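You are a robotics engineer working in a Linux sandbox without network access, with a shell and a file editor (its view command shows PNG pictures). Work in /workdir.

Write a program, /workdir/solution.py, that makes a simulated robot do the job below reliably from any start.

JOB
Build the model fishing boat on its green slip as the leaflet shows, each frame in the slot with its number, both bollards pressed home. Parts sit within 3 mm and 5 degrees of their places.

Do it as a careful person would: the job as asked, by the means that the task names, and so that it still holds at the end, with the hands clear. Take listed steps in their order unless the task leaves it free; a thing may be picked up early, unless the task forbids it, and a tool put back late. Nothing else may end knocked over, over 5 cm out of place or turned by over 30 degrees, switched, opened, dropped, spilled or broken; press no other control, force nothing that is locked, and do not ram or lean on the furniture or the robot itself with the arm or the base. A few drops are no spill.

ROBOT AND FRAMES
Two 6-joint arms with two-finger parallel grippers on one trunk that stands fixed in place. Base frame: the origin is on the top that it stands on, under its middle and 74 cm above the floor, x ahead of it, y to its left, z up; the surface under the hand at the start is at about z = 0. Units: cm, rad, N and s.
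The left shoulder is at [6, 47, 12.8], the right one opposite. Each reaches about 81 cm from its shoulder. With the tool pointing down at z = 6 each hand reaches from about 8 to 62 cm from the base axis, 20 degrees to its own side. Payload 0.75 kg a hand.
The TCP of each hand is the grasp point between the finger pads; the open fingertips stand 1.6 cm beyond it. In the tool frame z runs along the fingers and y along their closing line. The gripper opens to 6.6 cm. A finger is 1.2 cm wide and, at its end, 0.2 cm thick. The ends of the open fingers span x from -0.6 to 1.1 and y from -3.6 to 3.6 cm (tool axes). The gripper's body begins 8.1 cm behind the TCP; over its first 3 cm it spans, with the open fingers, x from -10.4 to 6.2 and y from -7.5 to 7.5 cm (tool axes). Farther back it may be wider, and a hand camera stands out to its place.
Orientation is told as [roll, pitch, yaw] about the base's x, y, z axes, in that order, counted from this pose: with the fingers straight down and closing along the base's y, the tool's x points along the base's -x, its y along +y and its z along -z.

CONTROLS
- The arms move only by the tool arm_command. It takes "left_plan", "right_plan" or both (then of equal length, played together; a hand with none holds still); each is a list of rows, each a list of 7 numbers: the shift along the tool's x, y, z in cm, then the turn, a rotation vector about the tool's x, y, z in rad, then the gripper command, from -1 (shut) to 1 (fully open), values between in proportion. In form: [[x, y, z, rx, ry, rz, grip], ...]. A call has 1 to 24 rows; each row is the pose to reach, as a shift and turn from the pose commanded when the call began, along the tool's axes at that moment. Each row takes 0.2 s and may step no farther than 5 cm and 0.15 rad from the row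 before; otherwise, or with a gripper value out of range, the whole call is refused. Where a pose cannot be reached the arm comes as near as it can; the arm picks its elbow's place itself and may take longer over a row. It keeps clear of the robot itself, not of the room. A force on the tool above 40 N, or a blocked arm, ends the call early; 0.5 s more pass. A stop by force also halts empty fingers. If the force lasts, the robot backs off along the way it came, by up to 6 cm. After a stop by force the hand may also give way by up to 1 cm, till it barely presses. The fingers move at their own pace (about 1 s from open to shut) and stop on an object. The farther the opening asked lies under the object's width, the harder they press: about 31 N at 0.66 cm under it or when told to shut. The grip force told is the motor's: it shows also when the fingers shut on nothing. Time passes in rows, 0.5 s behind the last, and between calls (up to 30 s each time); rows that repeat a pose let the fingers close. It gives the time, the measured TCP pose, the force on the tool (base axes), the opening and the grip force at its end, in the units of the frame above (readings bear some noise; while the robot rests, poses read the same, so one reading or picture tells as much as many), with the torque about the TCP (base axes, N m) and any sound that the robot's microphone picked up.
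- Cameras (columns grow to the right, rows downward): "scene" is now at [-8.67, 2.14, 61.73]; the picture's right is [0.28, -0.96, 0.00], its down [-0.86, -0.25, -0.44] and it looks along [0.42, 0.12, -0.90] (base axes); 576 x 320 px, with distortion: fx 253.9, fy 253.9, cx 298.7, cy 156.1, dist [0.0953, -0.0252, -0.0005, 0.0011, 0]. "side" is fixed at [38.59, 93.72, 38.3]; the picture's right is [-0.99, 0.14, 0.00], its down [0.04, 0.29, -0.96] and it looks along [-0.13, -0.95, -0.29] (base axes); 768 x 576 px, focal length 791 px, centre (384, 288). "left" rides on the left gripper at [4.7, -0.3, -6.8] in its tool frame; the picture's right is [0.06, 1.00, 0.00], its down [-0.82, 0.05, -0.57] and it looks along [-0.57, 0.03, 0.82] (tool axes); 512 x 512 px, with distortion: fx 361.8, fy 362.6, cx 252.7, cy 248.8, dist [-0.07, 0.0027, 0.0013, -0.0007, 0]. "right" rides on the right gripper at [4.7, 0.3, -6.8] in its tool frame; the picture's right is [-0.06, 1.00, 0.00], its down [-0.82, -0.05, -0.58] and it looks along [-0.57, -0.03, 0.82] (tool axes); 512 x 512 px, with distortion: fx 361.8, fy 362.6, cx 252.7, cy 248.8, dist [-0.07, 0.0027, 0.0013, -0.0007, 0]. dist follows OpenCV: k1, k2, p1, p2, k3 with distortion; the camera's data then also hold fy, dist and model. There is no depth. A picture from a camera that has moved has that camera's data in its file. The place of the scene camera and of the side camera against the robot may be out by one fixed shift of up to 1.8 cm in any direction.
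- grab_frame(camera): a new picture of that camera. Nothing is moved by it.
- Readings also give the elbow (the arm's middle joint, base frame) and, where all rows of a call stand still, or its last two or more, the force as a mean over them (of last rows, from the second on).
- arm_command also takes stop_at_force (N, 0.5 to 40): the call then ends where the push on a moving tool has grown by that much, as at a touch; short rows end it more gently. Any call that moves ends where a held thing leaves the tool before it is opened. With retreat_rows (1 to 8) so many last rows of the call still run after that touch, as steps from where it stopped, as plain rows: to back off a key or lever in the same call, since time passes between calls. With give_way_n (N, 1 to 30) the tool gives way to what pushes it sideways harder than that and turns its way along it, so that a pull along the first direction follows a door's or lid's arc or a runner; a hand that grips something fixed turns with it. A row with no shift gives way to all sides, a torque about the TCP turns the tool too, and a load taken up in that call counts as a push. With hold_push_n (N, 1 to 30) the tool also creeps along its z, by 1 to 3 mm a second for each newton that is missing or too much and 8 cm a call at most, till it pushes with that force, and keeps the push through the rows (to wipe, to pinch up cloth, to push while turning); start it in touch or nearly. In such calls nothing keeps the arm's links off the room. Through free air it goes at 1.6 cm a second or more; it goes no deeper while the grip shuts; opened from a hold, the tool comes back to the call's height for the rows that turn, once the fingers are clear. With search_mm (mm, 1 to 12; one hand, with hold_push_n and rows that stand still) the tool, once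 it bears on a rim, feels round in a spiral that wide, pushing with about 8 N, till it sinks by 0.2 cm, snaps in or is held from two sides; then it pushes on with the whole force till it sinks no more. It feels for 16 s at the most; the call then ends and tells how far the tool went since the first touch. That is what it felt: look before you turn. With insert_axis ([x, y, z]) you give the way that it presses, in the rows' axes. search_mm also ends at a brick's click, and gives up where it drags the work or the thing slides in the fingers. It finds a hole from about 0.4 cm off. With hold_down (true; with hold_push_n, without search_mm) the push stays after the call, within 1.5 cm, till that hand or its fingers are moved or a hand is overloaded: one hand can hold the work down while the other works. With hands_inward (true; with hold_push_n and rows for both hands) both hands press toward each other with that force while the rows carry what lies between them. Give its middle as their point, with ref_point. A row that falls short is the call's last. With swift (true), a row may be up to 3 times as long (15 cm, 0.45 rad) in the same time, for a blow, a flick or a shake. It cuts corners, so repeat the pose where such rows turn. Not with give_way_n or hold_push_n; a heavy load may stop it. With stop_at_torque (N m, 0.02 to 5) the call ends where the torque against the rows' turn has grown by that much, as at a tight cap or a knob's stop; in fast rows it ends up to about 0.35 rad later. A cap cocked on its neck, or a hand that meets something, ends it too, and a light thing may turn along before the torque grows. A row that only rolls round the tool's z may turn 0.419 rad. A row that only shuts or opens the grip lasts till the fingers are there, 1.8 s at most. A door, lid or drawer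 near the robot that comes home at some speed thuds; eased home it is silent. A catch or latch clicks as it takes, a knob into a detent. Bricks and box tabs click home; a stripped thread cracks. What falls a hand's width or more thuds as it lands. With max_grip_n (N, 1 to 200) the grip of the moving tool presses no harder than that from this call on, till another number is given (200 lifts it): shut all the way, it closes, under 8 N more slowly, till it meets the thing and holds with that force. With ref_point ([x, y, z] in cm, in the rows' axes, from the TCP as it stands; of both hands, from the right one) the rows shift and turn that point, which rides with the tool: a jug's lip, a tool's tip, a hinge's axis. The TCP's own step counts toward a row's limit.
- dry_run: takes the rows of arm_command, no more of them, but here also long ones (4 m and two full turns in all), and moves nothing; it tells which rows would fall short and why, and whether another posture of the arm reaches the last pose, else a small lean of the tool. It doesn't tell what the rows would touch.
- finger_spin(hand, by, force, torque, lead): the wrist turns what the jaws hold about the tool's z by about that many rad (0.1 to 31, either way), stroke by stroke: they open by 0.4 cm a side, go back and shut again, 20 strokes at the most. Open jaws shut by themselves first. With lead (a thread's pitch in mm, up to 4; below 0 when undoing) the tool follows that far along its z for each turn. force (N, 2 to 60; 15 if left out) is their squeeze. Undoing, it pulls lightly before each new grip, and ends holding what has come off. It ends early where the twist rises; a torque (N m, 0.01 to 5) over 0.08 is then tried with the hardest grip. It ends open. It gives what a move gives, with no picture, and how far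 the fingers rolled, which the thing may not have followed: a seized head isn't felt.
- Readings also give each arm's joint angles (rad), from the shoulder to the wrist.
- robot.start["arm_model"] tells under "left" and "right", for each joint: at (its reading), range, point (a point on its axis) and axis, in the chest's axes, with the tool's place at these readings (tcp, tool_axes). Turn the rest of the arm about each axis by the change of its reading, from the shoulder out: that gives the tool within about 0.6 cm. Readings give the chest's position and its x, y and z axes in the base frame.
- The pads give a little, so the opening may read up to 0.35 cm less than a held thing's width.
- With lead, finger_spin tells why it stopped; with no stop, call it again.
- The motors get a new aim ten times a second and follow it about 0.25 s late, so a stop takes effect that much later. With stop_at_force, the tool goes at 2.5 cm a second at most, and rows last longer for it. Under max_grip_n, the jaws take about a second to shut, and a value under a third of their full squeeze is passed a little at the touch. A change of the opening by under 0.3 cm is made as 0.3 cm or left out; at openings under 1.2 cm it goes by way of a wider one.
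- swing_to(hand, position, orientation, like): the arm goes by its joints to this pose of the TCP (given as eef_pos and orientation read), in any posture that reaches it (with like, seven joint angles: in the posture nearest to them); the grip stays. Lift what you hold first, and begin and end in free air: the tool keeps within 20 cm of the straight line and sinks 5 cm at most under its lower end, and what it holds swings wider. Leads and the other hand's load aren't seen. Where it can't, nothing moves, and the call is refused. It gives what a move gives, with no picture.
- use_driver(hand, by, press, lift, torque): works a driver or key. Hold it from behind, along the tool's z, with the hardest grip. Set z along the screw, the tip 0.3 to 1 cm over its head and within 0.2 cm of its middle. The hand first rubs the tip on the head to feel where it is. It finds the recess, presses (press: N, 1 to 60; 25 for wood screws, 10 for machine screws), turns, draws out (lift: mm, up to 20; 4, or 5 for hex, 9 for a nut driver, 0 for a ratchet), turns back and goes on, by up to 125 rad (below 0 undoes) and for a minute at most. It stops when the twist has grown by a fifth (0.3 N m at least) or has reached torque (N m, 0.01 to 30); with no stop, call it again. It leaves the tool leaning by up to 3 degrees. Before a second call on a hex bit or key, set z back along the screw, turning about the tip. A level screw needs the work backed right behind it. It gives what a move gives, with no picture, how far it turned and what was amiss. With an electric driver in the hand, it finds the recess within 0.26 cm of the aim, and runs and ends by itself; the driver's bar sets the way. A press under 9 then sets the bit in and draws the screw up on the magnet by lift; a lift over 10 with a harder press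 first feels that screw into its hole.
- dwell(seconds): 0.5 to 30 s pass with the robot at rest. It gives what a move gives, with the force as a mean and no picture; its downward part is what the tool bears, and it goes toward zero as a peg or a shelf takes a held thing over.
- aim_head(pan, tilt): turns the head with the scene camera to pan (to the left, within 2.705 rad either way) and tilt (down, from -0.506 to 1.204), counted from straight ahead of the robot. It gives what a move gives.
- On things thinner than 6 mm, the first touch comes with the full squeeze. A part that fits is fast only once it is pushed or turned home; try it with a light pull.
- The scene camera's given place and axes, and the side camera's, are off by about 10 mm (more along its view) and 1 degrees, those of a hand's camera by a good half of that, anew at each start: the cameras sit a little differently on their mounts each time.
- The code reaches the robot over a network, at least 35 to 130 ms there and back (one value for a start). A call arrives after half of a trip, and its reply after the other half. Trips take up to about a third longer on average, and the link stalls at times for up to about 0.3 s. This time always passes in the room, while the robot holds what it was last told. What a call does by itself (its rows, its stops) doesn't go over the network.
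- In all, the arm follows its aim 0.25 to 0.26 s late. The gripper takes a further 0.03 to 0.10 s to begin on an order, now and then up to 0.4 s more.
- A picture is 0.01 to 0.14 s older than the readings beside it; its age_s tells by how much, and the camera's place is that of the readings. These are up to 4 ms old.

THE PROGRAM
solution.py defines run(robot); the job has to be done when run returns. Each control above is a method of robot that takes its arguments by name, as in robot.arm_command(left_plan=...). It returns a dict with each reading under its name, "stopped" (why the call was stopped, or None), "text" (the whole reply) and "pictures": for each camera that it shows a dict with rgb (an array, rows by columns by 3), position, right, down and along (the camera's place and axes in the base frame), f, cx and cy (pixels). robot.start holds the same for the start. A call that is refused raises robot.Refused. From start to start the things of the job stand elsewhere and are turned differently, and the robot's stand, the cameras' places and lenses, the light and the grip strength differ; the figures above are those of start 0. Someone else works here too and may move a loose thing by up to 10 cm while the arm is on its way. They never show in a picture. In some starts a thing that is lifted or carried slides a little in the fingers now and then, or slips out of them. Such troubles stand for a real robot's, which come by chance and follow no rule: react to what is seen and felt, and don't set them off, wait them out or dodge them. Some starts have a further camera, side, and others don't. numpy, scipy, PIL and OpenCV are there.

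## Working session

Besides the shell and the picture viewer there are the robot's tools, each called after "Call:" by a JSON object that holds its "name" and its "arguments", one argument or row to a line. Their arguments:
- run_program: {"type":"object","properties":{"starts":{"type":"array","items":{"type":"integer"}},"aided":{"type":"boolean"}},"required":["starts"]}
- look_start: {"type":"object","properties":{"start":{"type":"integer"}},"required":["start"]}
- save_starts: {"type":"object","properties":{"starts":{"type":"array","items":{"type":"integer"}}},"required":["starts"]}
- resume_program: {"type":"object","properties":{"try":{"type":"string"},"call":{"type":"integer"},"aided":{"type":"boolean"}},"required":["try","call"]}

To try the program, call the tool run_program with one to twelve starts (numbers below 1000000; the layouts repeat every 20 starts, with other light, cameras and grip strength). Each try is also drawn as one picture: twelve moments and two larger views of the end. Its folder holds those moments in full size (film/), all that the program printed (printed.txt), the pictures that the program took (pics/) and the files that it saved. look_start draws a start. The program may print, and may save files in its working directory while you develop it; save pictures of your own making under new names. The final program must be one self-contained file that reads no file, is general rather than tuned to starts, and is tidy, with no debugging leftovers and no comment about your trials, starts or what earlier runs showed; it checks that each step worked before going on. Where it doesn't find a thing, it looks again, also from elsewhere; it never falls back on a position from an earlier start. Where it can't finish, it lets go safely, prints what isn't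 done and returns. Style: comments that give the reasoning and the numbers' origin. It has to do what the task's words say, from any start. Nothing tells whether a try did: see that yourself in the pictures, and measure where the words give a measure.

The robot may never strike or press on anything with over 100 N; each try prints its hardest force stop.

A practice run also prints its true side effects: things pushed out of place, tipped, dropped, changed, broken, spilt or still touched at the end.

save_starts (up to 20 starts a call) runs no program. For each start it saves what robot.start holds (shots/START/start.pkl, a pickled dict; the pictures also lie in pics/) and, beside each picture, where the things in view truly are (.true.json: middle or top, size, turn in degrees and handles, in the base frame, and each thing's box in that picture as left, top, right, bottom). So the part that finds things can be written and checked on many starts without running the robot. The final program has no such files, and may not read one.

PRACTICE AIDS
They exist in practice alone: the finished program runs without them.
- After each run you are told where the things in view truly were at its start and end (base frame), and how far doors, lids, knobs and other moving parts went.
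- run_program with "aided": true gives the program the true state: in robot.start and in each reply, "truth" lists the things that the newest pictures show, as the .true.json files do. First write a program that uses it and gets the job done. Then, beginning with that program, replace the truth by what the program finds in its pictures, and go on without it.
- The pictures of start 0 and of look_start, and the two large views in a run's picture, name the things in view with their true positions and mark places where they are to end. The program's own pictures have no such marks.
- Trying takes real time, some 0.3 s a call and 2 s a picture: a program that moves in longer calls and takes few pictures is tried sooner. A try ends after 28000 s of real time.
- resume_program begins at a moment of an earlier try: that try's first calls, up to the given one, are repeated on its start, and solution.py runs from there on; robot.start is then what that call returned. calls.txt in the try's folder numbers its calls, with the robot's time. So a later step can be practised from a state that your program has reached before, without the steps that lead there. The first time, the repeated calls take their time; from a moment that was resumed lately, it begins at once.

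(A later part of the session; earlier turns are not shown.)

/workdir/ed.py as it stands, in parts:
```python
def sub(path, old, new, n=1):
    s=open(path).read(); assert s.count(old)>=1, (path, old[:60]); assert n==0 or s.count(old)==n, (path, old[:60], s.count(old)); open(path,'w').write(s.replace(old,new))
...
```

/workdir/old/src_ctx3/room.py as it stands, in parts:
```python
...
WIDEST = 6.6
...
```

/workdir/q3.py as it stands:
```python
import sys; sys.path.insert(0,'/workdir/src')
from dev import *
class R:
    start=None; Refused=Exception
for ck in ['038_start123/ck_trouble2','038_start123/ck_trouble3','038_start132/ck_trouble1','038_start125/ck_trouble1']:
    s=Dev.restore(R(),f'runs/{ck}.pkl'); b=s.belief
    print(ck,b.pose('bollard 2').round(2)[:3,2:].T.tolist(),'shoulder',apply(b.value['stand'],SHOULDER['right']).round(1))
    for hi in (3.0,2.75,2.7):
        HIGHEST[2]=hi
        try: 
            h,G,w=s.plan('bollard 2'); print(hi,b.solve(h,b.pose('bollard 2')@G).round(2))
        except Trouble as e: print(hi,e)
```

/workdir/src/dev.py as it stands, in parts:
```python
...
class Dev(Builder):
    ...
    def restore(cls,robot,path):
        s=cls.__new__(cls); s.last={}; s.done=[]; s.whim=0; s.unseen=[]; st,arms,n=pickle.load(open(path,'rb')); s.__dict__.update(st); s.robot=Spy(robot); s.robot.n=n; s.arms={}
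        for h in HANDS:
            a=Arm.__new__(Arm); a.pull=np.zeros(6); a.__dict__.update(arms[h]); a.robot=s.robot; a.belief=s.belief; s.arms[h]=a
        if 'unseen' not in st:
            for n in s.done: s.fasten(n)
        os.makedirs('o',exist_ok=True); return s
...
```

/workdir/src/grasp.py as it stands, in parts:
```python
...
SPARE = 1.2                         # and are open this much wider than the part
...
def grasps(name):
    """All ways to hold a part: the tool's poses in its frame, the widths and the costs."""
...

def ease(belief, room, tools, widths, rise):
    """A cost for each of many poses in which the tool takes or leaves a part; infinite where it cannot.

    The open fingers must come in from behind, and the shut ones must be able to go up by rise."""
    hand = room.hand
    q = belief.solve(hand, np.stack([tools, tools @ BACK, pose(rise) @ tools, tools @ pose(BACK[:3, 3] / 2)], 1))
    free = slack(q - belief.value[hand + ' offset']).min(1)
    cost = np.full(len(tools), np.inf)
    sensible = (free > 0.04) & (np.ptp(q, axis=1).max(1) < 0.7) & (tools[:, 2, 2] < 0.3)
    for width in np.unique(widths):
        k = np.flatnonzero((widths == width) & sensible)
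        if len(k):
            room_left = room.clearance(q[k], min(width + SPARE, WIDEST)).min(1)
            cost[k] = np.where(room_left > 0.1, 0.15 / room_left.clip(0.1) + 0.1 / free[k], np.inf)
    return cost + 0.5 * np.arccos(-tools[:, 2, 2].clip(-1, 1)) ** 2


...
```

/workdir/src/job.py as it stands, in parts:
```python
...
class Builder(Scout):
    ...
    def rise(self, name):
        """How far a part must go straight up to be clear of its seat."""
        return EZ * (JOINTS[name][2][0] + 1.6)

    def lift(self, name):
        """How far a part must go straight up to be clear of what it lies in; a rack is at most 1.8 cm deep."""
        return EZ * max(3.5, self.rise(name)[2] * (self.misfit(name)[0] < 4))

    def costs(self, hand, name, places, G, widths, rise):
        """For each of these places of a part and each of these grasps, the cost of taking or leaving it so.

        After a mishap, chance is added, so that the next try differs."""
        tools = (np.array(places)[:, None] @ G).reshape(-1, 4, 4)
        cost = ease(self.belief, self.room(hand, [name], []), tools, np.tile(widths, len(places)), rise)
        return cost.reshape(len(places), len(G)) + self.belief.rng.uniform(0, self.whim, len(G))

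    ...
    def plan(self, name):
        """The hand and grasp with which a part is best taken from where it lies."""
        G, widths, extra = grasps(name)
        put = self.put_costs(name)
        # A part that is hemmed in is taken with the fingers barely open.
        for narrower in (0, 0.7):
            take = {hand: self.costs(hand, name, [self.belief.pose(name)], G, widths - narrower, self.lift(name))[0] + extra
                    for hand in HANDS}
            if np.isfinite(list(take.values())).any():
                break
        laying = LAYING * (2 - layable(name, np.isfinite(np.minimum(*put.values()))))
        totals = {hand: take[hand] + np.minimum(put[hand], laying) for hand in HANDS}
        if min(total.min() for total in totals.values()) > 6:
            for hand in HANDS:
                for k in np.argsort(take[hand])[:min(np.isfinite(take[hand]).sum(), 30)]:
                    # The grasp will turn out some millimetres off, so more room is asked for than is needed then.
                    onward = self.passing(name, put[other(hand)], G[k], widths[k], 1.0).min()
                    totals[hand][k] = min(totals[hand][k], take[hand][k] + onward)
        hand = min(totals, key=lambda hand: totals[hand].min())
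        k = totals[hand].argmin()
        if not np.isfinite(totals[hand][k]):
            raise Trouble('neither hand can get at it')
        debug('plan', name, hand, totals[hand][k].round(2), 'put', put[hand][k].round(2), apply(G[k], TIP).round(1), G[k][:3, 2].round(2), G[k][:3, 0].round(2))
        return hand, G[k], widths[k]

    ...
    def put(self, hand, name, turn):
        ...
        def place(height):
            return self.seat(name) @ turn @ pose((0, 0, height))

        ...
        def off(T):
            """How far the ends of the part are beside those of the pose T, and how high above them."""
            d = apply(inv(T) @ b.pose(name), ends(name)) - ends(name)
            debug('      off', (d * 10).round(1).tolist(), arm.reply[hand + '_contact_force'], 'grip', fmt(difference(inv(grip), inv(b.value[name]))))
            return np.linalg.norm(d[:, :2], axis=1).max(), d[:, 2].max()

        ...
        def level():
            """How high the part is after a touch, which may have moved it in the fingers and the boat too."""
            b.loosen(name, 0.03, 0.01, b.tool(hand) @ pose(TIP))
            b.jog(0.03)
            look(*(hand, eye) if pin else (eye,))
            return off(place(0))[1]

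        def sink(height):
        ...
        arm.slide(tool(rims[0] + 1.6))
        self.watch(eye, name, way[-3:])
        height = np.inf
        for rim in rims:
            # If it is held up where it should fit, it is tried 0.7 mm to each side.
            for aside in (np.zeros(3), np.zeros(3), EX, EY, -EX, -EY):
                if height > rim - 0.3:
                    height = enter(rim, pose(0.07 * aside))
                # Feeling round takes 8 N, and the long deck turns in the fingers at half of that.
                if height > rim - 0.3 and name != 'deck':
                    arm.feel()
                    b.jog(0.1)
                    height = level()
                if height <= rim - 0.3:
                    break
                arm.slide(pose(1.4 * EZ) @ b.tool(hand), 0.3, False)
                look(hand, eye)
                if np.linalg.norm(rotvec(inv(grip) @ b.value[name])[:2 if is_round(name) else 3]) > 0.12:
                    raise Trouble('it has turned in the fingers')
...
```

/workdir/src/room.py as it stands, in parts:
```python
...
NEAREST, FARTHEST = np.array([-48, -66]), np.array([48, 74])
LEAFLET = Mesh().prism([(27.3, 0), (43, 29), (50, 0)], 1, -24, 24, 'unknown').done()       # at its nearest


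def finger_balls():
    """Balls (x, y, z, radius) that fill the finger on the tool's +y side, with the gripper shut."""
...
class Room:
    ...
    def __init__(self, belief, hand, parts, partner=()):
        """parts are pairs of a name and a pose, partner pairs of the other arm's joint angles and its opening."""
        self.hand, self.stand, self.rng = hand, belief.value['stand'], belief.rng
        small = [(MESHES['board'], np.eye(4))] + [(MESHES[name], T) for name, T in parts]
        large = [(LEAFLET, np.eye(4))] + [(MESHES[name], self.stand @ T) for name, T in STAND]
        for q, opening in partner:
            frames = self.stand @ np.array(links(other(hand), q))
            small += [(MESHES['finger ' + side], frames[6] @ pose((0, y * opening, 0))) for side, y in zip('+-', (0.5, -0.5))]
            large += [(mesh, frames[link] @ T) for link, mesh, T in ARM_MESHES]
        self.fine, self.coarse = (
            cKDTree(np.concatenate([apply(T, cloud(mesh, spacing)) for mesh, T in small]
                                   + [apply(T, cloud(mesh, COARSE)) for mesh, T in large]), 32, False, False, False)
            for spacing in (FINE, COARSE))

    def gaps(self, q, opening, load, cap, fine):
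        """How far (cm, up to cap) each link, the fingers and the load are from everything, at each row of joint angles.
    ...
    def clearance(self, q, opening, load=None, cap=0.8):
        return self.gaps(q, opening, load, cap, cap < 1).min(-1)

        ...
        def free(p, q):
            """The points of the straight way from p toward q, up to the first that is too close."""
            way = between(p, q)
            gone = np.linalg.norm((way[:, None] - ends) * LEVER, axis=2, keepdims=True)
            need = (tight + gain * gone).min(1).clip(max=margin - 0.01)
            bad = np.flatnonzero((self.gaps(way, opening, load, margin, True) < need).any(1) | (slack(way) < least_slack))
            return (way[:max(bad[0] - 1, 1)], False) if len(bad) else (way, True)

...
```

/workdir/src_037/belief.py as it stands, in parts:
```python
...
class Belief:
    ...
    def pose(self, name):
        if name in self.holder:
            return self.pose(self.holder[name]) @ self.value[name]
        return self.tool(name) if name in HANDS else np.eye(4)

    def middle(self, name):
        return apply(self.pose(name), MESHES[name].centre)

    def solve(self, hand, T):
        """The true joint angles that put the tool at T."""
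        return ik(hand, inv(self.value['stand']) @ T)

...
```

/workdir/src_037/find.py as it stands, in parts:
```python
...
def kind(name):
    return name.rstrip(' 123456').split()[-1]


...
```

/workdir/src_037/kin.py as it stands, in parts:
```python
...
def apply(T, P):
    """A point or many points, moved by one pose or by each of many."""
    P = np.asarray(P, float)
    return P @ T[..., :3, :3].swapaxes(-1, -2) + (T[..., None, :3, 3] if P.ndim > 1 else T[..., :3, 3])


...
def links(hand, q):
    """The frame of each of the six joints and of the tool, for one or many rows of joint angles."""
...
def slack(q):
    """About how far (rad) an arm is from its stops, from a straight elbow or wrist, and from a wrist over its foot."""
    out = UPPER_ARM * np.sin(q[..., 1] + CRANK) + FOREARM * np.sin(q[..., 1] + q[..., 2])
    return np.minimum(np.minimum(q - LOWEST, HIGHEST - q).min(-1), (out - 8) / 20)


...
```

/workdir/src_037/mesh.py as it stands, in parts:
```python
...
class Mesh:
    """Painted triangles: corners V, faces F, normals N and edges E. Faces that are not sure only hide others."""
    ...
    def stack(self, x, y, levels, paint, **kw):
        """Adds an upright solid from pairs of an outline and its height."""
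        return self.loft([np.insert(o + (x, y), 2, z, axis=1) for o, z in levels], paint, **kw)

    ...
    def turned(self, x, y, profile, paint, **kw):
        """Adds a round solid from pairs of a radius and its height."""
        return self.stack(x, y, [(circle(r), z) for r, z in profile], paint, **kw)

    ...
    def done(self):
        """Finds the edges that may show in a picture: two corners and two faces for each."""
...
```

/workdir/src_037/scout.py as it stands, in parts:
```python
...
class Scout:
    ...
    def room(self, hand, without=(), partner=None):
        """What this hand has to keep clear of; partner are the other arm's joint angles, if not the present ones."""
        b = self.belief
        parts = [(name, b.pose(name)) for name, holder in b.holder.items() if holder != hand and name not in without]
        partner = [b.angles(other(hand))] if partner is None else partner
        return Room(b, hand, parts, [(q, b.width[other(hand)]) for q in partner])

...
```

View /workdir/v/a.png

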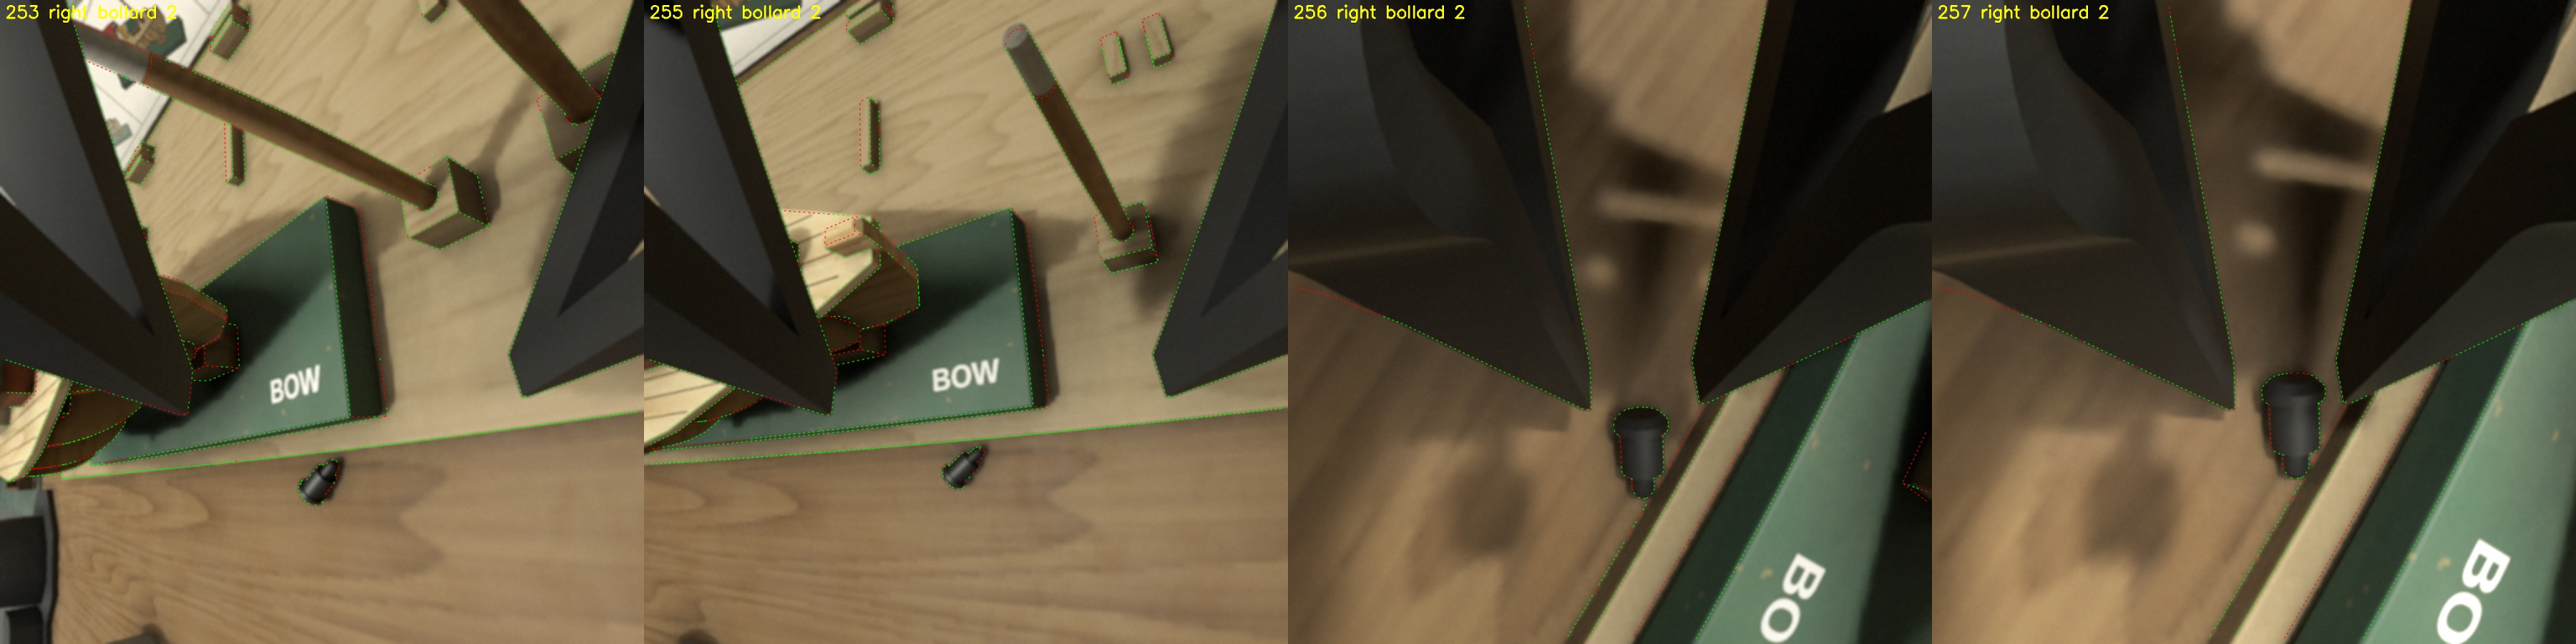

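```bash
cd /workdir && cat > q4.py <<'E'
import sys,glob; sys.path.insert(0,'/workdir/src')
from dev import *
class R:
    start=None; Refused=Exception
s=Dev.restore(R(),'runs/038_start123/ck_trouble2.pkl'); b=s.belief
name='bollard 2'; G,widths,extra=grasps(name); print(len(G))
T=b.pose(name); print(T.round(2))
for narrower in (0,.7):
  for without in ([name],list(JOINTS)):
    for hand in HANDS:
        c=ease(b,s.room(hand,without,[]),T@G,widths-narrower,s.lift(name)); print(narrower,len(without),hand,np.isfinite(c).sum(),np.sort(c+extra)[:3].round(2))
# best gaps
hand='right'; room=s.room(hand,[name],[])
tools=T@G; q=b.solve(hand,np.stack([tools,tools@BACK,pose(s.lift(name))@tools,tools@pose(BACK[:3,3]/2)],1))
ok=(slack(q-b.value[hand+' offset']).min(1)>.04)&(tools[:,2,2]<.3)&(np.ptp(q,axis=1).max(1)<.7)
res=[]
for k in np.flatnonzero(ok):
    g=room.gaps(q[k],widths[k]+.5,None,.8,True).min(0); res.append((g.min(),k,g))
for m,k,g in sorted(res,key=lambda r:-r[0])[:10]: print(round(m,2),g.round(2),tools[k][:3,2].round(2),tools[k][:3,1].round(2),extra[k])
print(ARM_BALLS.keys())
for f in sorted(glob.glob('runs/03[78]_start*/ck_found.pkl')):
    s=Dev.restore(R(),f); b=s.belief
    print(f[5:17],[(b.middle(n).round(1).tolist(),b.pose(n)[:3,2].round(1).tolist()) for n in ('bollard 1','bollard 2') if n in b.holder])
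E
python q4.py
```

```text
2400
[[  0.08   0.79  -0.61  -5.95]
 [ -0.13   0.62   0.78 -14.19]
 [  0.99   0.01   0.15   0.4 ]
 [  0.     0.     0.     1.  ]]
0 1 left 0 [inf inf inf]
0 1 right 0 [inf inf inf]
0 18 left 0 [inf inf inf]
0 18 right 8 [1.41 1.51 1.58]
0.7 1 left 0 [inf inf inf]
0.7 1 right 0 [inf inf inf]
0.7 18 left 1 [2.76  inf  inf]
0.7 18 right 27 [0.78 0.79 1.25]
0.09 [ 0.18  0.8   0.8   0.8  11.17  0.09] [ 0.52 -0.35 -0.78] [0.78 0.57 0.27] 0.7
0.07 [ 0.3   0.8   0.8   0.8  13.66  0.07] [ 0.52 -0.35 -0.78] [-0.78 -0.57 -0.27] 0.7
-0.08 [ 0.8   0.8   0.8   0.8  13.66 -0.08] [ 0.47  0.2  -0.86] [-0.72 -0.47 -0.5 ] 0.7
-0.09 [ 0.8   0.8   0.8   0.8  13.66 -0.09] [ 0.32  0.42 -0.85] [-0.72 -0.47 -0.5 ] 0.7
-0.11 [ 0.8   0.8   0.8   0.8  13.66 -0.11] [ 0.47  0.2  -0.86] [-0.72 -0.47 -0.5 ] 0.7
-0.11 [ 0.8   0.8   0.8   0.8  13.66 -0.11] [ 0.58 -0.02 -0.81] [-0.72 -0.47 -0.5 ] 0.7
-0.13 [ 0.8   0.8   0.8   0.8  11.52 -0.13] [ 0.66 -0.25 -0.71] [0.72 0.47 0.5 ] 0.7
-0.13 [ 0.17  0.8   0.8   0.8  13.66 -0.13] [ 0.12  0.28 -0.95] [ 0.61 -0.78 -0.15] 3.0
-0.14 [ 0.14  0.8   0.8   0.8   8.05 -0.14] [ 0.69 -0.46 -0.56] [0.72 0.47 0.5 ] 0.7
-0.14 [ 0.8   0.8   0.8   0.8  13.66 -0.14] [ 0.66 -0.25 -0.71] [-0.72 -0.47 -0.5 ] 0.7
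dict_keys([6, 4, 3, 2])
037_start102 [([-6.2, -25.1, 0.7], [-1.0, -0.2, 0.1]), ([-6.4, -22.0, 1.1], [-0.0, 0.0, -1.0])]
037_start112 [([-3.9, -45.2, 0.6], [0.7, -0.7, 0.1]), ([-0.8, -35.2, 1.5], [-1.0, 0.2, 0.2])]
037_start113 [([-7.3, -20.7, 0.6], [0.3, 1.0, 0.1]), ([-7.0, -14.7, 0.6], [-1.0, 0.2, 0.1])]
037_start115 [([-2.6, -38.3, 1.5], [-0.8, 0.5, 0.2]), ([-10.7, -26.5, 0.6], [0.9, 0.5, 0.1])]
038_start121 [([0.1, -32.4, 1.5], [0.1, -1.0, 0.1]), ([-9.5, -16.9, 0.6], [0.6, -0.8, 0.2])]
038_start122 [([-6.0, -25.3, 0.6], [-1.0, -0.1, 0.0]), ([-6.4, -22.0, 1.1], [-0.0, -0.0, -1.0])]
038_start123 [([-5.1, -44.1, 0.6], [0.9, 0.4, 0.2]), ([-6.5, -13.4, 0.4], [-0.6, 0.8, 0.1])]
038_start125 [([-3.8, -27.9, 1.5], [0.7, 0.7, 0.1]), ([-7.4, -12.7, 0.6], [-0.9, -0.4, 0.1])]
038_start126 [([-2.6, -22.1, 1.5], [-0.5, -0.9, 0.1]), ([-9.8, -11.6, 0.6], [-0.9, -0.3, 0.1])]
038_start128 [([-8.6, -25.5, 0.6], [-0.0, -1.0, 0.1]), ([-8.7, -14.7, 0.6], [0.7, 0.7, 0.1])]
038_start129 [([-12.0, -23.1, 0.6], [0.6, -0.8, 0.1]), ([-1.8, -21.9, 1.5], [0.5, 0.9, 0.1])]
038_start130 [([-9.6, -20.6, 0.6], [-0.2, -1.0, 0.2]), ([-7.2, -18.5, 0.6], [-0.7, -0.7, 0.1])]
038_start132 [([-3.9, -45.2, 0.6], [0.7, -0.7, 0.2]), ([-0.9, -35.2, 1.5], [-1.0, 0.2, 0.1])]
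038_start135 [([-2.6, -38.3, 1.5], [-0.8, 0.5, 0.2]), ([-10.8, -26.5, 0.6], [0.9, 0.5, 0.1])]
038_start138 [([1.7, -34.6, 1.5], [-1.0, -0.3, 0.1]), ([-2.5, -25.3, 1.5], [0.9, -0.4, 0.2])]
038_start139 [([-1.7, -31.7, 1.5], [0.8, -0.5, 0.1]), ([-3.2, -25.3, 1.5], [-0.3, -0.9, 0.1])]
```

```bash
cd /workdir && grep -n "STAND\|ARM_BOXES\|ARM_MESHES" -A6 src/kit.py src/belief.py | head -70; cat > q5.py <<'E'
import sys,glob; sys.path.insert(0,'/workdir/src')
from dev import *
class R:
    start=None; Refused=Exception
s=Dev.restore(R(),'runs/038_start132/ck_trouble1.pkl'); b=s.belief
room=s.room('right',['bollard 2'],[])
np.set_printoptions(suppress=True,linewidth=150)
for q in ([0.65,-0.49,2.79,-0.51,0.57,-1.92],[0.55,-0.31,2.8,-0.61,0.41,-1.91],[0.6,-0.41,2.8,-0.57,0.49,-1.87],[0.6,-0.41,2.8,-0.57,0.49,-1.87+np.pi],[0.59,-0.48,2.79,-0.44,0.56,-2.04]):
    q=np.array(q); print(room.gaps(q[None],2.,None,8,False).round(1))
    fr=links('right',q)
    P=apply(inv(fr[1])@fr[6],ARM_BALLS[6][:,:3]); P[:,2]=np.where(P[:,2]<0,P[:,2],np.maximum(P[:,2]-30,0)); print('  upper arm axis',(np.linalg.norm(P,axis=1)-ARM_BALLS[6][:,3]).min().round(1))
    P=apply(fr[6],ARM_BALLS[6][:,:3])-SHOULDER['right']; d=np.hypot(P[:,0],P[:,1])-ARM_BALLS[6][:,3]; print('  base axis',d.min().round(1),P[d.argmin()].round(1), 'tcp',fr[6][:3,3].round(1))
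E
python q5.py; grep -h "meet the robot" runs/*/printed.txt | cut -c1-100
```

```text
src/kit.py:125:ARM_BOXES = [(6, (0.1, 0, -8.2), (4.6, 14.2, 3.0), 0), (6, (-0.4, 0, -12.8), (5.0, 4.4, 6.4), 0),
src/kit.py-126-             (6, (5.2, 0, -7.8), (1.6, 1.6, 1.6), -0.6), (6, (-7.7, 0, -11.4), (4.8, 4.8, 3.0), 0.44),
src/kit.py-127-             (6, (-4.2, 0, -12.4), (3.4, 2.4, 2.4), 0), (4, (0.3, 0, 2.2), (6.6, 5.4, 8.0), 0),
src/kit.py-128-             (3, (0, 0, -5.0), (4.4, 6.0, 12.0), 0), (2, (0, 0, 9.0), (5.0, 7.0, 24.0), 0),
src/kit.py-129-             (1, (0, 0, 15.0), (8.0, 9.0, 32.0), 0)]
src/kit.py-130-
src/kit.py-131-
--
src/kit.py:159:ARM_MESHES = [(link, box_mesh(size, 'robot'), pose(middle, rot(EY * pitch))) for link, middle, size, pitch in ARM_BOXES]
src/kit.py-160-
src/kit.py:161:STAND = [('post', pose())] + [('foot', pose(SHOULDER[hand] * (1, 1, 0))) for hand in HANDS]     # in the base frame
src/kit.py-162-
src/kit.py-163-
src/kit.py-164-def racked():
src/kit.py-165-    """Where the board's racks, rests and holders keep the parts that have one."""
src/kit.py-166-    across = rot(EZ * np.pi / 2)
src/kit.py-167-    places = {'keel': pose((23.3, 0, 2.7)), 'deck': pose((13.7, 0, 1.8))}
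--
src/belief.py:200:        out += [(name, MESHES[name], self.value['stand'] @ T) for name, T in STAND]
src/belief.py-201-        out += [(name, MESHES[name], self.pose(name)) for name in self.holder]
src/belief.py-202-        for hand in HANDS:
src/belief.py-203-            frames = self.value['stand'] @ np.array(links(hand, self.angles(hand)))
src/belief.py-204-            for k, side in enumerate('+-'):
src/belief.py-205-                y = (0.5 - k) * self.width[hand] + self.value[hand + ' jaws'][k]
src/belief.py-206-                out.append((f'{hand} finger {side}', MESHES['finger ' + side], frames[6] @ pose((0, y, 0))))
--
src/belief.py:208:                out += [('arm', mesh, frames[link] @ T) for link, mesh, T in ARM_MESHES]
src/belief.py-209-        return out
src/belief.py-210-
src/belief.py-211-    def shift(self, base, step):
src/belief.py-212-        for name, k in self.at.items():
src/belief.py-213-            self.value[name] = base[name] @ nudge(step[k]) if base[name].ndim == 2 else base[name] + step[k]
src/belief.py-214-
[[ 0.6  2.2  4.5  8.  13.7  1.6]]
  upper arm axis 8.4
  base axis 8.1 [ 6.4  8.3 -2.6] tcp [ 24.9 -39.2   3.9]
[[ 0.7  2.2  3.7  7.7 13.7 -0.5]]
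  upper arm axis 9.4
  base axis 8.2 [ 7.7  7.4 -5.2] tcp [ 26.  -40.1   0.8]
[[ 0.8  2.   3.9  8.  13.7  0.4]]
  upper arm axis 9.0
  base axis 8.3 [ 7.1  8.1 -3.9] tcp [ 25.6 -39.8   2.5]
[[ 3.7  2.   3.9  8.  13.7  0.3]]
  upper arm axis 12.2
  base axis 11.7 [14.1  2.2 -3.6] tcp [ 25.6 -39.8   2.5]
[[ 0.1  2.1  4.5  8.  13.7  1.2]]
  upper arm axis 7.9
  base axis 7.6 [ 6.5  7.6 -2.6] tcp [ 24.8 -39.8   3.5]
STOP [ 0.55 -0.31  2.8  -0.61  0.41 -1.91] [ 0.65 -0.49  2.79 -0.51  0.57 -1.92] ['t: 1552.7', "righ
STOP [ 0.57 -0.33  2.79 -0.58  0.42 -1.93] [ 0.62 -0.47  2.79 -0.49  0.57 -2.  ] ['t: 1598.6', "righ
STOP [ 0.56 -0.33  2.79 -0.56  0.42 -1.96] [ 0.61 -0.47  2.78 -0.48  0.57 -2.01] ['t: 1643.5', "righ
STOP [ 0.57 -0.35  2.8  -0.55  0.43 -1.96] [ 0.59 -0.48  2.79 -0.44  0.56 -2.04] ['t: 1685.4', "righ
```

```bash
cd /workdir && sed -n 132,171p src/kit.py; grep -n "def turned" -A14 src/mesh.py; grep -n "def cloud" -B1 -A14 src/mesh.py; sed -n 275,287p src/job.py
```

```text
def box_mesh(size, paint, sure=False):
    return Mesh().box(0, 0, size[0], size[1], -size[2] / 2, size[2] / 2, paint, sure=sure).done()


def make_meshes():
    meshes = {'board': board_mesh(), 'slip': slip_mesh(), 'keel': keel_mesh(), 'deck': deck_mesh(),
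              'wheelhouse': wheelhouse_mesh(),
              'hatch': lid_mesh((4.38, 4.78), (3.15, 3.55), 'hatch'), 'roof': lid_mesh((5.4, 6.6), (4.14, 5.35), 'roof'),
              'funnel': Mesh().turned(0, 0, [(0.975, 0), (0.975, 4.62), (1, 4.63), (1, 5.7), (0.9, 5.8)],
                                      ['ochre', 'black', 'black', 'black']),
              'tall mast': mast_mesh(12.5, 'white'), 'short mast': mast_mesh(9.0, 'black'),
              'finger +': finger_mesh(1), 'finger -': finger_mesh(-1),
              'table': Mesh().box(9, -1.5, 84, 135, -1, 0, 'table', sure=False),
              'post': Mesh().turned(0, 0, [(7, 0), (7, 9), (3.5, 13), (3.5, 60)], 'unknown', sure=False),
              'foot': Mesh().turned(0, 0, [(10.5, 0), (10.5, 2), (7.5, 2.5), (7.5, 16)], 'unknown', sure=False),
              # The leaflet leans back by 30 degrees; its foot varies by 2 cm, so its edges are not used.
              'leaflet': Mesh().prism([(28.5, 0), (44.5, 28), (48, 0)], 1, -20, 21, 'unknown', sure=False)}
    for n in SLOT_Y:
        meshes[f'frame {n}'] = frame_mesh(n)
    for n in (1, 2):
        meshes[f'stringer {n}'] = Mesh().box(0, 0, 0.8, 20.4, 0, 0.8, 'walnut')
        meshes[f'bollard {n}'] = Mesh().turned(0, 0, [(0.19, 0), (0.285, 0.18), (0.285, 0.69), (0.53, 0.69), (0.53, 1.8),
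                                                      (0.67, 1.8), (0.67, 2.02), (0.5, 2.19)], 'black')
    return {name: mesh.done() for name, mesh in meshes.items()}


MESHES = make_meshes()
ARM_MESHES = [(link, box_mesh(size, 'robot'), pose(middle, rot(EY * pitch))) for link, middle, size, pitch in ARM_BOXES]

STAND = [('post', pose())] + [('foot', pose(SHOULDER[hand] * (1, 1, 0))) for hand in HANDS]     # in the base frame


def racked():
    """Where the board's racks, rests and holders keep the parts that have one."""
    across = rot(EZ * np.pi / 2)
    places = {'keel': pose((23.3, 0, 2.7)), 'deck': pose((13.7, 0, 1.8))}
    places.update({name: pose((2, HOLDER_Y[name], BOARD_TOP)) for name in MAST_LENGTH})
    places.update({f'frame {n}': pose((-2.5 + 5.2 * k, 33.5, BOARD_TOP), across) for k, n in enumerate(RACK_ORDER)})
    places.update({f'stringer {n}': pose((12.5, y, 1.8), across) for n, y in ((1, 20.8), (2, 24.4))})
    return places
94:    def turned(self, x, y, profile, paint, **kw):
95-        """Adds a round solid from pairs of a radius and its height."""
96-        return self.stack(x, y, [(circle(r), z) for r, z in profile], paint, **kw)
97-
98-    def socket(self, x, y, outer, inner, lo, hi, paint):
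99-        inside = 'black' if np.ptp(inner[:, 0]) < 1 and len(inner) > 4 else paint          # a narrow bore is dark
100-        return self.stack(x, y, [(outer, lo), (outer, hi), (inner, hi), (inner, lo)], [paint, paint, inside, paint], tube=True)
101-
102-    def done(self):
103-        """Finds the edges that may show in a picture: two corners and two faces for each."""
104-        self.F, self.paint, self.sure = np.array(self.F), np.array(self.paint), np.array(self.sure)
105-        a, b, c = self.V[self.F].transpose(1, 0, 2)
106-        N = np.cross(b - a, c - a)
107-        self.N = N / np.linalg.norm(N, axis=1, keepdims=True).clip(1e-9)
108-        beside = {}
122-@lru_cache(maxsize=None)
123:def cloud(mesh, spacing):
124-    """Points about this far apart all over a mesh."""
125-    rows = []
126-    for corners in mesh.V[mesh.F]:
127-        k = np.linalg.norm(corners - np.roll(corners, 1, 0), axis=1).argmax()
128-        a, b, c = corners[k - 1], corners[k], corners[k - 2]
129-        base = np.linalg.norm(b - a)
130-        for t in np.linspace(0, 1, int(np.linalg.norm(np.cross(b - a, c - a)) / base / spacing) + 2):
131-            s = np.linspace(0, 1, int(base * (1 - t) / spacing) + 2)[:, None]
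132-            rows.append((a + (b - a) * s) * (1 - t) + c * t)
133-    P = np.concatenate(rows)
134-    return P[np.unique(np.round(P / spacing), axis=0, return_index=True)[1]]
135-
136-
137-SIDES = 16
        cost = self.seat_costs(hand, name, inv(b.value[name])[None], np.array([b.width[hand] - 0.3]))[:, 0]
        return turns(name)[cost.argmin()] if np.isfinite(cost.min()) else None

    def sway(self, name, belief):
        """How uncertain (cm) the places where a part meets its seat are, mainly sideways."""
        return max(np.linalg.norm(belief.doubt(name, JOINTS[name][0], end) * (1, 1, 0.3, 1, 1, 0))
                   for end in apply(belief.pose(name), ends(name)))

    def make_way(self, eye, name, way):
        """The free hand leaves if it is near these joint angles of the other arm."""
        if self.room(eye, [name], way).clearance(self.belief.angles(eye)[None], WIDEST, None, 3)[0] < 2.9:
            self.rest(eye)
```

```bash
cd /workdir && cp -r src src_038 && cat > e9.py <<'E'
from ed import *
sub('src/room.py',"""'unknown').done()       # at its nearest
""","""'unknown').done()       # at its nearest
# The robot halts a hand that comes within about 1 cm of a shoulder, so those count as 1.5 cm thicker than they are.
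SHOULDER_GUARD = Mesh().turned(0, 0, [(9, 5), (9, 17)], 'unknown').done()
""")
sub('src/room.py',"""        for q, opening in partner:
""","""        large += [(SHOULDER_GUARD, self.stand @ T) for name, T in STAND if name == 'foot']
        for q, opening in partner:
""")
sub('src/grasp.py',"def ease(belief, room, tools, widths, rise):","def ease(belief, room, tools, widths, rise, least):")
sub('src/grasp.py',"""    The open fingers must come in from behind, and the shut ones must be able to go up by rise.\"\"\"""",
"""    The open fingers must come in from behind and the shut ones go up by rise, with the least gap to all else.\"\"\"""")
sub('src/grasp.py',"""            room_left = room.clearance(q[k], min(width + SPARE, WIDEST)).min(1)
            cost[k] = np.where(room_left > 0.1, 0.15 / room_left.clip(0.1) + 0.1 / free[k], np.inf)
""","""            left = room.clearance(q[k], min(width + SPARE, WIDEST)).min(1)
            cost[k] = np.where(left > least, 0.15 / left.clip(0.1) + 30 * (0.1 - left).clip(0) + 0.1 / free[k], np.inf)
""")
sub('src/job.py',"def costs(self, hand, name, places, G, widths, rise):","def costs(self, hand, name, places, G, widths, rise, least=0.1):")
sub('src/job.py',"tools, np.tile(widths, len(places)), rise)","tools, np.tile(widths, len(places)), rise, least)")
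sub('src/job.py',"""        # A part that is hemmed in is taken with the fingers barely open.
        for narrower in (0, 0.7):
            take = {hand: self.costs(hand, name, [self.belief.pose(name)], G, widths - narrower, self.lift(name))[0] + extra
                    for hand in HANDS}
""","""        # A part that is hemmed in is taken with the fingers barely open; if need be, they brush what it lies against.
        for narrower, least in ((0, 0.1), (0.7, 0.1), (0.7, -0.12)):
            take = {hand: self.costs(hand, name, [self.belief.pose(name)], G, widths - narrower, self.lift(name), least)[0]
                    + extra for hand in HANDS}
""")
sub('src/job.py',"""            return off(place(0))[1]
""","""            aside, height = off(place(0))
            # A part that has sunk beside its seat counts as held up.
            return height if aside < 0.6 else max(height, rims[0])
""")
sub('src/job.py',"""                # Feeling round takes 8 N, and the long deck turns in the fingers at half of that.
                if height > rim - 0.3 and name != 'deck':
""","""                # Feeling round takes 8 N: the long deck would turn in the fingers, a bollard slide off its small pad.
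                if height > rim - 0.3 and kind(name) not in ('deck', 'bollard'):
""")
E
python e9.py && grep -n "ease(" src/*.py && sed -i 's/for hi in (3.0,2.75,2.7)/for hi in (3.0,)/' q3.py && python q3.py
```

```text
src/grasp.py:90:def ease(belief, room, tools, widths, rise, least):
src/job.py:90:        cost = ease(self.belief, self.room(hand, [name], []), tools, np.tile(widths, len(places)), rise, least)
src/job.py:268:        self.release(hand, name, 'board')
src/job.py:400:        self.release(hand, name, mate)
src/job.py:405:    def release(self, hand, name, holder):
038_start123/ck_trouble2 [[-0.61, 0.78, 0.15], [-5.95, -14.19, 0.4]] shoulder [-17.5 -36.9  12.9]
plan bollard 2 right 5.43 put 1.82 [ 0.  -0.   1.5] [-0.68  0.18 -0.71] [ 0.68 -0.18 -0.71]
3.0 [ 1.59  0.24  2.23 -0.58  1.17 -0.15]
038_start123/ck_trouble3 [[-0.61, 0.78, 0.15], [-6.01, -14.16, 0.42]] shoulder [-17.5 -36.9  12.9]
plan bollard 2 right 6.17 put 2.85 [ 0.  -0.   1.5] [-0.68  0.18 -0.71] [ 0.68 -0.18 -0.71]
3.0 [ 1.6   0.24  2.22 -0.58  1.18 -0.15]
038_start132/ck_trouble1 [[-0.98, 0.18, 0.11], [0.23, -35.4, 1.37]] shoulder [-21.9 -42.2  12.9]
plan bollard 2 right 3.42 put 1.81 [-0.3  0.   1.7] [-0.87  0.   -0.5 ] [-0.5   0.    0.87]
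3.0 [ 0.57 -0.4   2.79 -0.55  0.49  1.22]
038_start125/ck_trouble1 [[-0.9, -0.41, 0.12], [-6.45, -12.18, 0.47]] shoulder [-17.7 -47.1  12.8]
plan bollard 2 right 3.57 put 1.73 [ 0.1 -0.   1.6] [-0.5   0.   -0.87] [-0.87  0.    0.5 ]
3.0 [ 1.79  0.26  2.39 -1.41  0.91  2.52]
```

```bash
cd /workdir && python build.py && awk 'length>120{print FILENAME":"FNR": "$0}' src/{kin,mesh,kit,sight,belief,find,room,arm,grasp,scout,job}.py | grep -v "debug("; python -m pyflakes final.py 2>&1 | head
```

```text
2582 lines; longest 139 over 120: 32
src/mesh.py:100:         return self.stack(x, y, [(outer, lo), (outer, hi), (inner, hi), (inner, lo)], [paint, paint, inside, paint], tube=True)
src/kit.py:110:     profile = [(0.27, 0), (0.39, 0.2), (0.39, 0.6 * length), (0.305, length - 1.58), (0.27, length - 0.1), (0.19, length)]
src/kit.py:139:               'hatch': lid_mesh((4.38, 4.78), (3.15, 3.55), 'hatch'), 'roof': lid_mesh((5.4, 6.6), (4.14, 5.35), 'roof'),
src/kit.py:153:         meshes[f'bollard {n}'] = Mesh().turned(0, 0, [(0.19, 0), (0.285, 0.18), (0.285, 0.69), (0.53, 0.69), (0.53, 1.8),
src/sight.py:74:         self.tris, self.paint, self.up, self.tri_owner = tris[keep], *(np.concatenate(x)[keep] for x in (paints, ups, owners))
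src/belief.py:90:         """The boat may have been pushed by about scale (cm): the slip slides, and the keel rolls by up to 1.5 degrees."""
src/belief.py:145:         return self.value[hand + ' offset'] + self.value[hand + ' sag'] * self.load(hand, q) + self.value[hand + ' play']
src/belief.py:282:             poor = [name for name, (share, count) in support.items() if share < 0.6 and count >= 15 and name not in self.fast]
src/find.py:36:     ups = dict(keel=(EX, -EX), frame=(EY,), stringer=(EZ,), deck=(EZ, -EZ), wheelhouse=(EZ, -EZ, EX, EY), hatch=(EZ, -EZ),
src/find.py:97:         """The colours that the cells have if they lie this high above the ground, their slopes, and which are in sight."""
src/find.py:122:             mine, wood = (np.max([like_paint(logs, p) for p in ps], 0) for ps in (paints, (PAINT['table'], PAINT['board'])))
src/find.py:160:             whole = 0.01 if upright and is_round(name) else np.pi if upright and name not in ('keel', 'deck') else 2 * np.pi
src/room.py:73:             small += [(MESHES['finger ' + side], frames[6] @ pose((0, y * opening, 0))) for side, y in zip('+-', (0.5, -0.5))]
src/room.py:85:         gaps = [gap(self.coarse, apply(frames[link], balls[:, :3]), balls[:, 3], cap) for link, balls in ARM_BALLS.items()]
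src/room.py:97:             gaps[-1][todo] = gap(self.fine if fine else self.coarse, apply(frames[6][todo], balls[:, :3]), balls[:, 3], cap)
src/room.py:117:             bad = np.flatnonzero((self.gaps(way, opening, load, margin, True) < need).any(1) | (slack(way) < least_slack))
src/grasp.py:35:         return [((x, 0, 3.8), EY, 0.5, 0, 0) for x in (-1.4, 1.4)] + [((x, 0, 2.6), EZ, 5.2, 0, 3) for x in (-0.65, 0.65)]
src/grasp.py:85:     R = (np.array([rest @ turn for rest in resting(name) for turn in turns(name)])[:, None] @ grasps(name)[0])[..., 2, :3]
src/scout.py:89:         if belied(support, 'board') and support['board'][1] > 80 or not all(borne_out(support, n, 0.65) for n in needed):
src/scout.py:104:         # Any roll will do. The picture's upper half is free of the fingers, so the point is put a little above the middle.
src/scout.py:109:             tools = tools[(apply(tools, ARM_BALLS[6][:, :3])[..., 2].min(1) > TALLEST + 3) & (tools[:, 2, 3] > TALLEST + 2)]
src/scout.py:114:             return self.vantages(hand, points, (distances[0], distances[1] + 6), (dips[0], min(dips[1] + 8, 90)), partner)
src/scout.py:230:                 scores.append(borne_out(support, name, 0.55) and merit + support[name][0] * Colours(lens, view).share(view, name))
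src/scout.py:286:                 if name in b.holder or any(np.linalg.norm(np.cross(P - eye, unit(middle - eye)), axis=1).min() < 0.8 for P in taken):
src/job.py:119:             take = {hand: self.costs(hand, name, [self.belief.pose(name)], G, widths - narrower, self.lift(name), least)[0]
src/job.py:155:         gaps = np.array([min(room.clearance(b.solve(hand, tools), width + spare).min(), spare / 3, 0.4) for spare in spares])
src/job.py:229:         ways = np.array([rest @ turn for rest in resting(name) for turn in turns(name)] + [grounded(mesh, -grip[:3, 2])])
src/job.py:241:         free = (room.coarse.query(points + 2 * EZ, distance_upper_bound=2)[0].min(1) > 1.9) & (np.ptp(floor(points[..., :2]), axis=1) == 0)
src/job.py:246:         costs = np.array([self.costs(hand, name, pose((drop + 0.1) * EZ) @ places, grip[None], np.array([b.width[hand]]),
src/job.py:259:                 onward = np.minimum(onward, (self.costs(taker, name, places[best], G[k], widths[k], 3.5 * EZ) + (put + extra)[k]).min(1))
src/job.py:289:         """The free hand looks at a part, clear of the other arm's way, till the part's place against its seat is sure."""
src/job.py:489:             for T in [pose(self.lift(name)) @ b.tool(hand)] if name else [b.tool(hand) @ BACK, pose(3 * EZ) @ b.tool(hand)]:
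python3.13: No module named pyflakes
```

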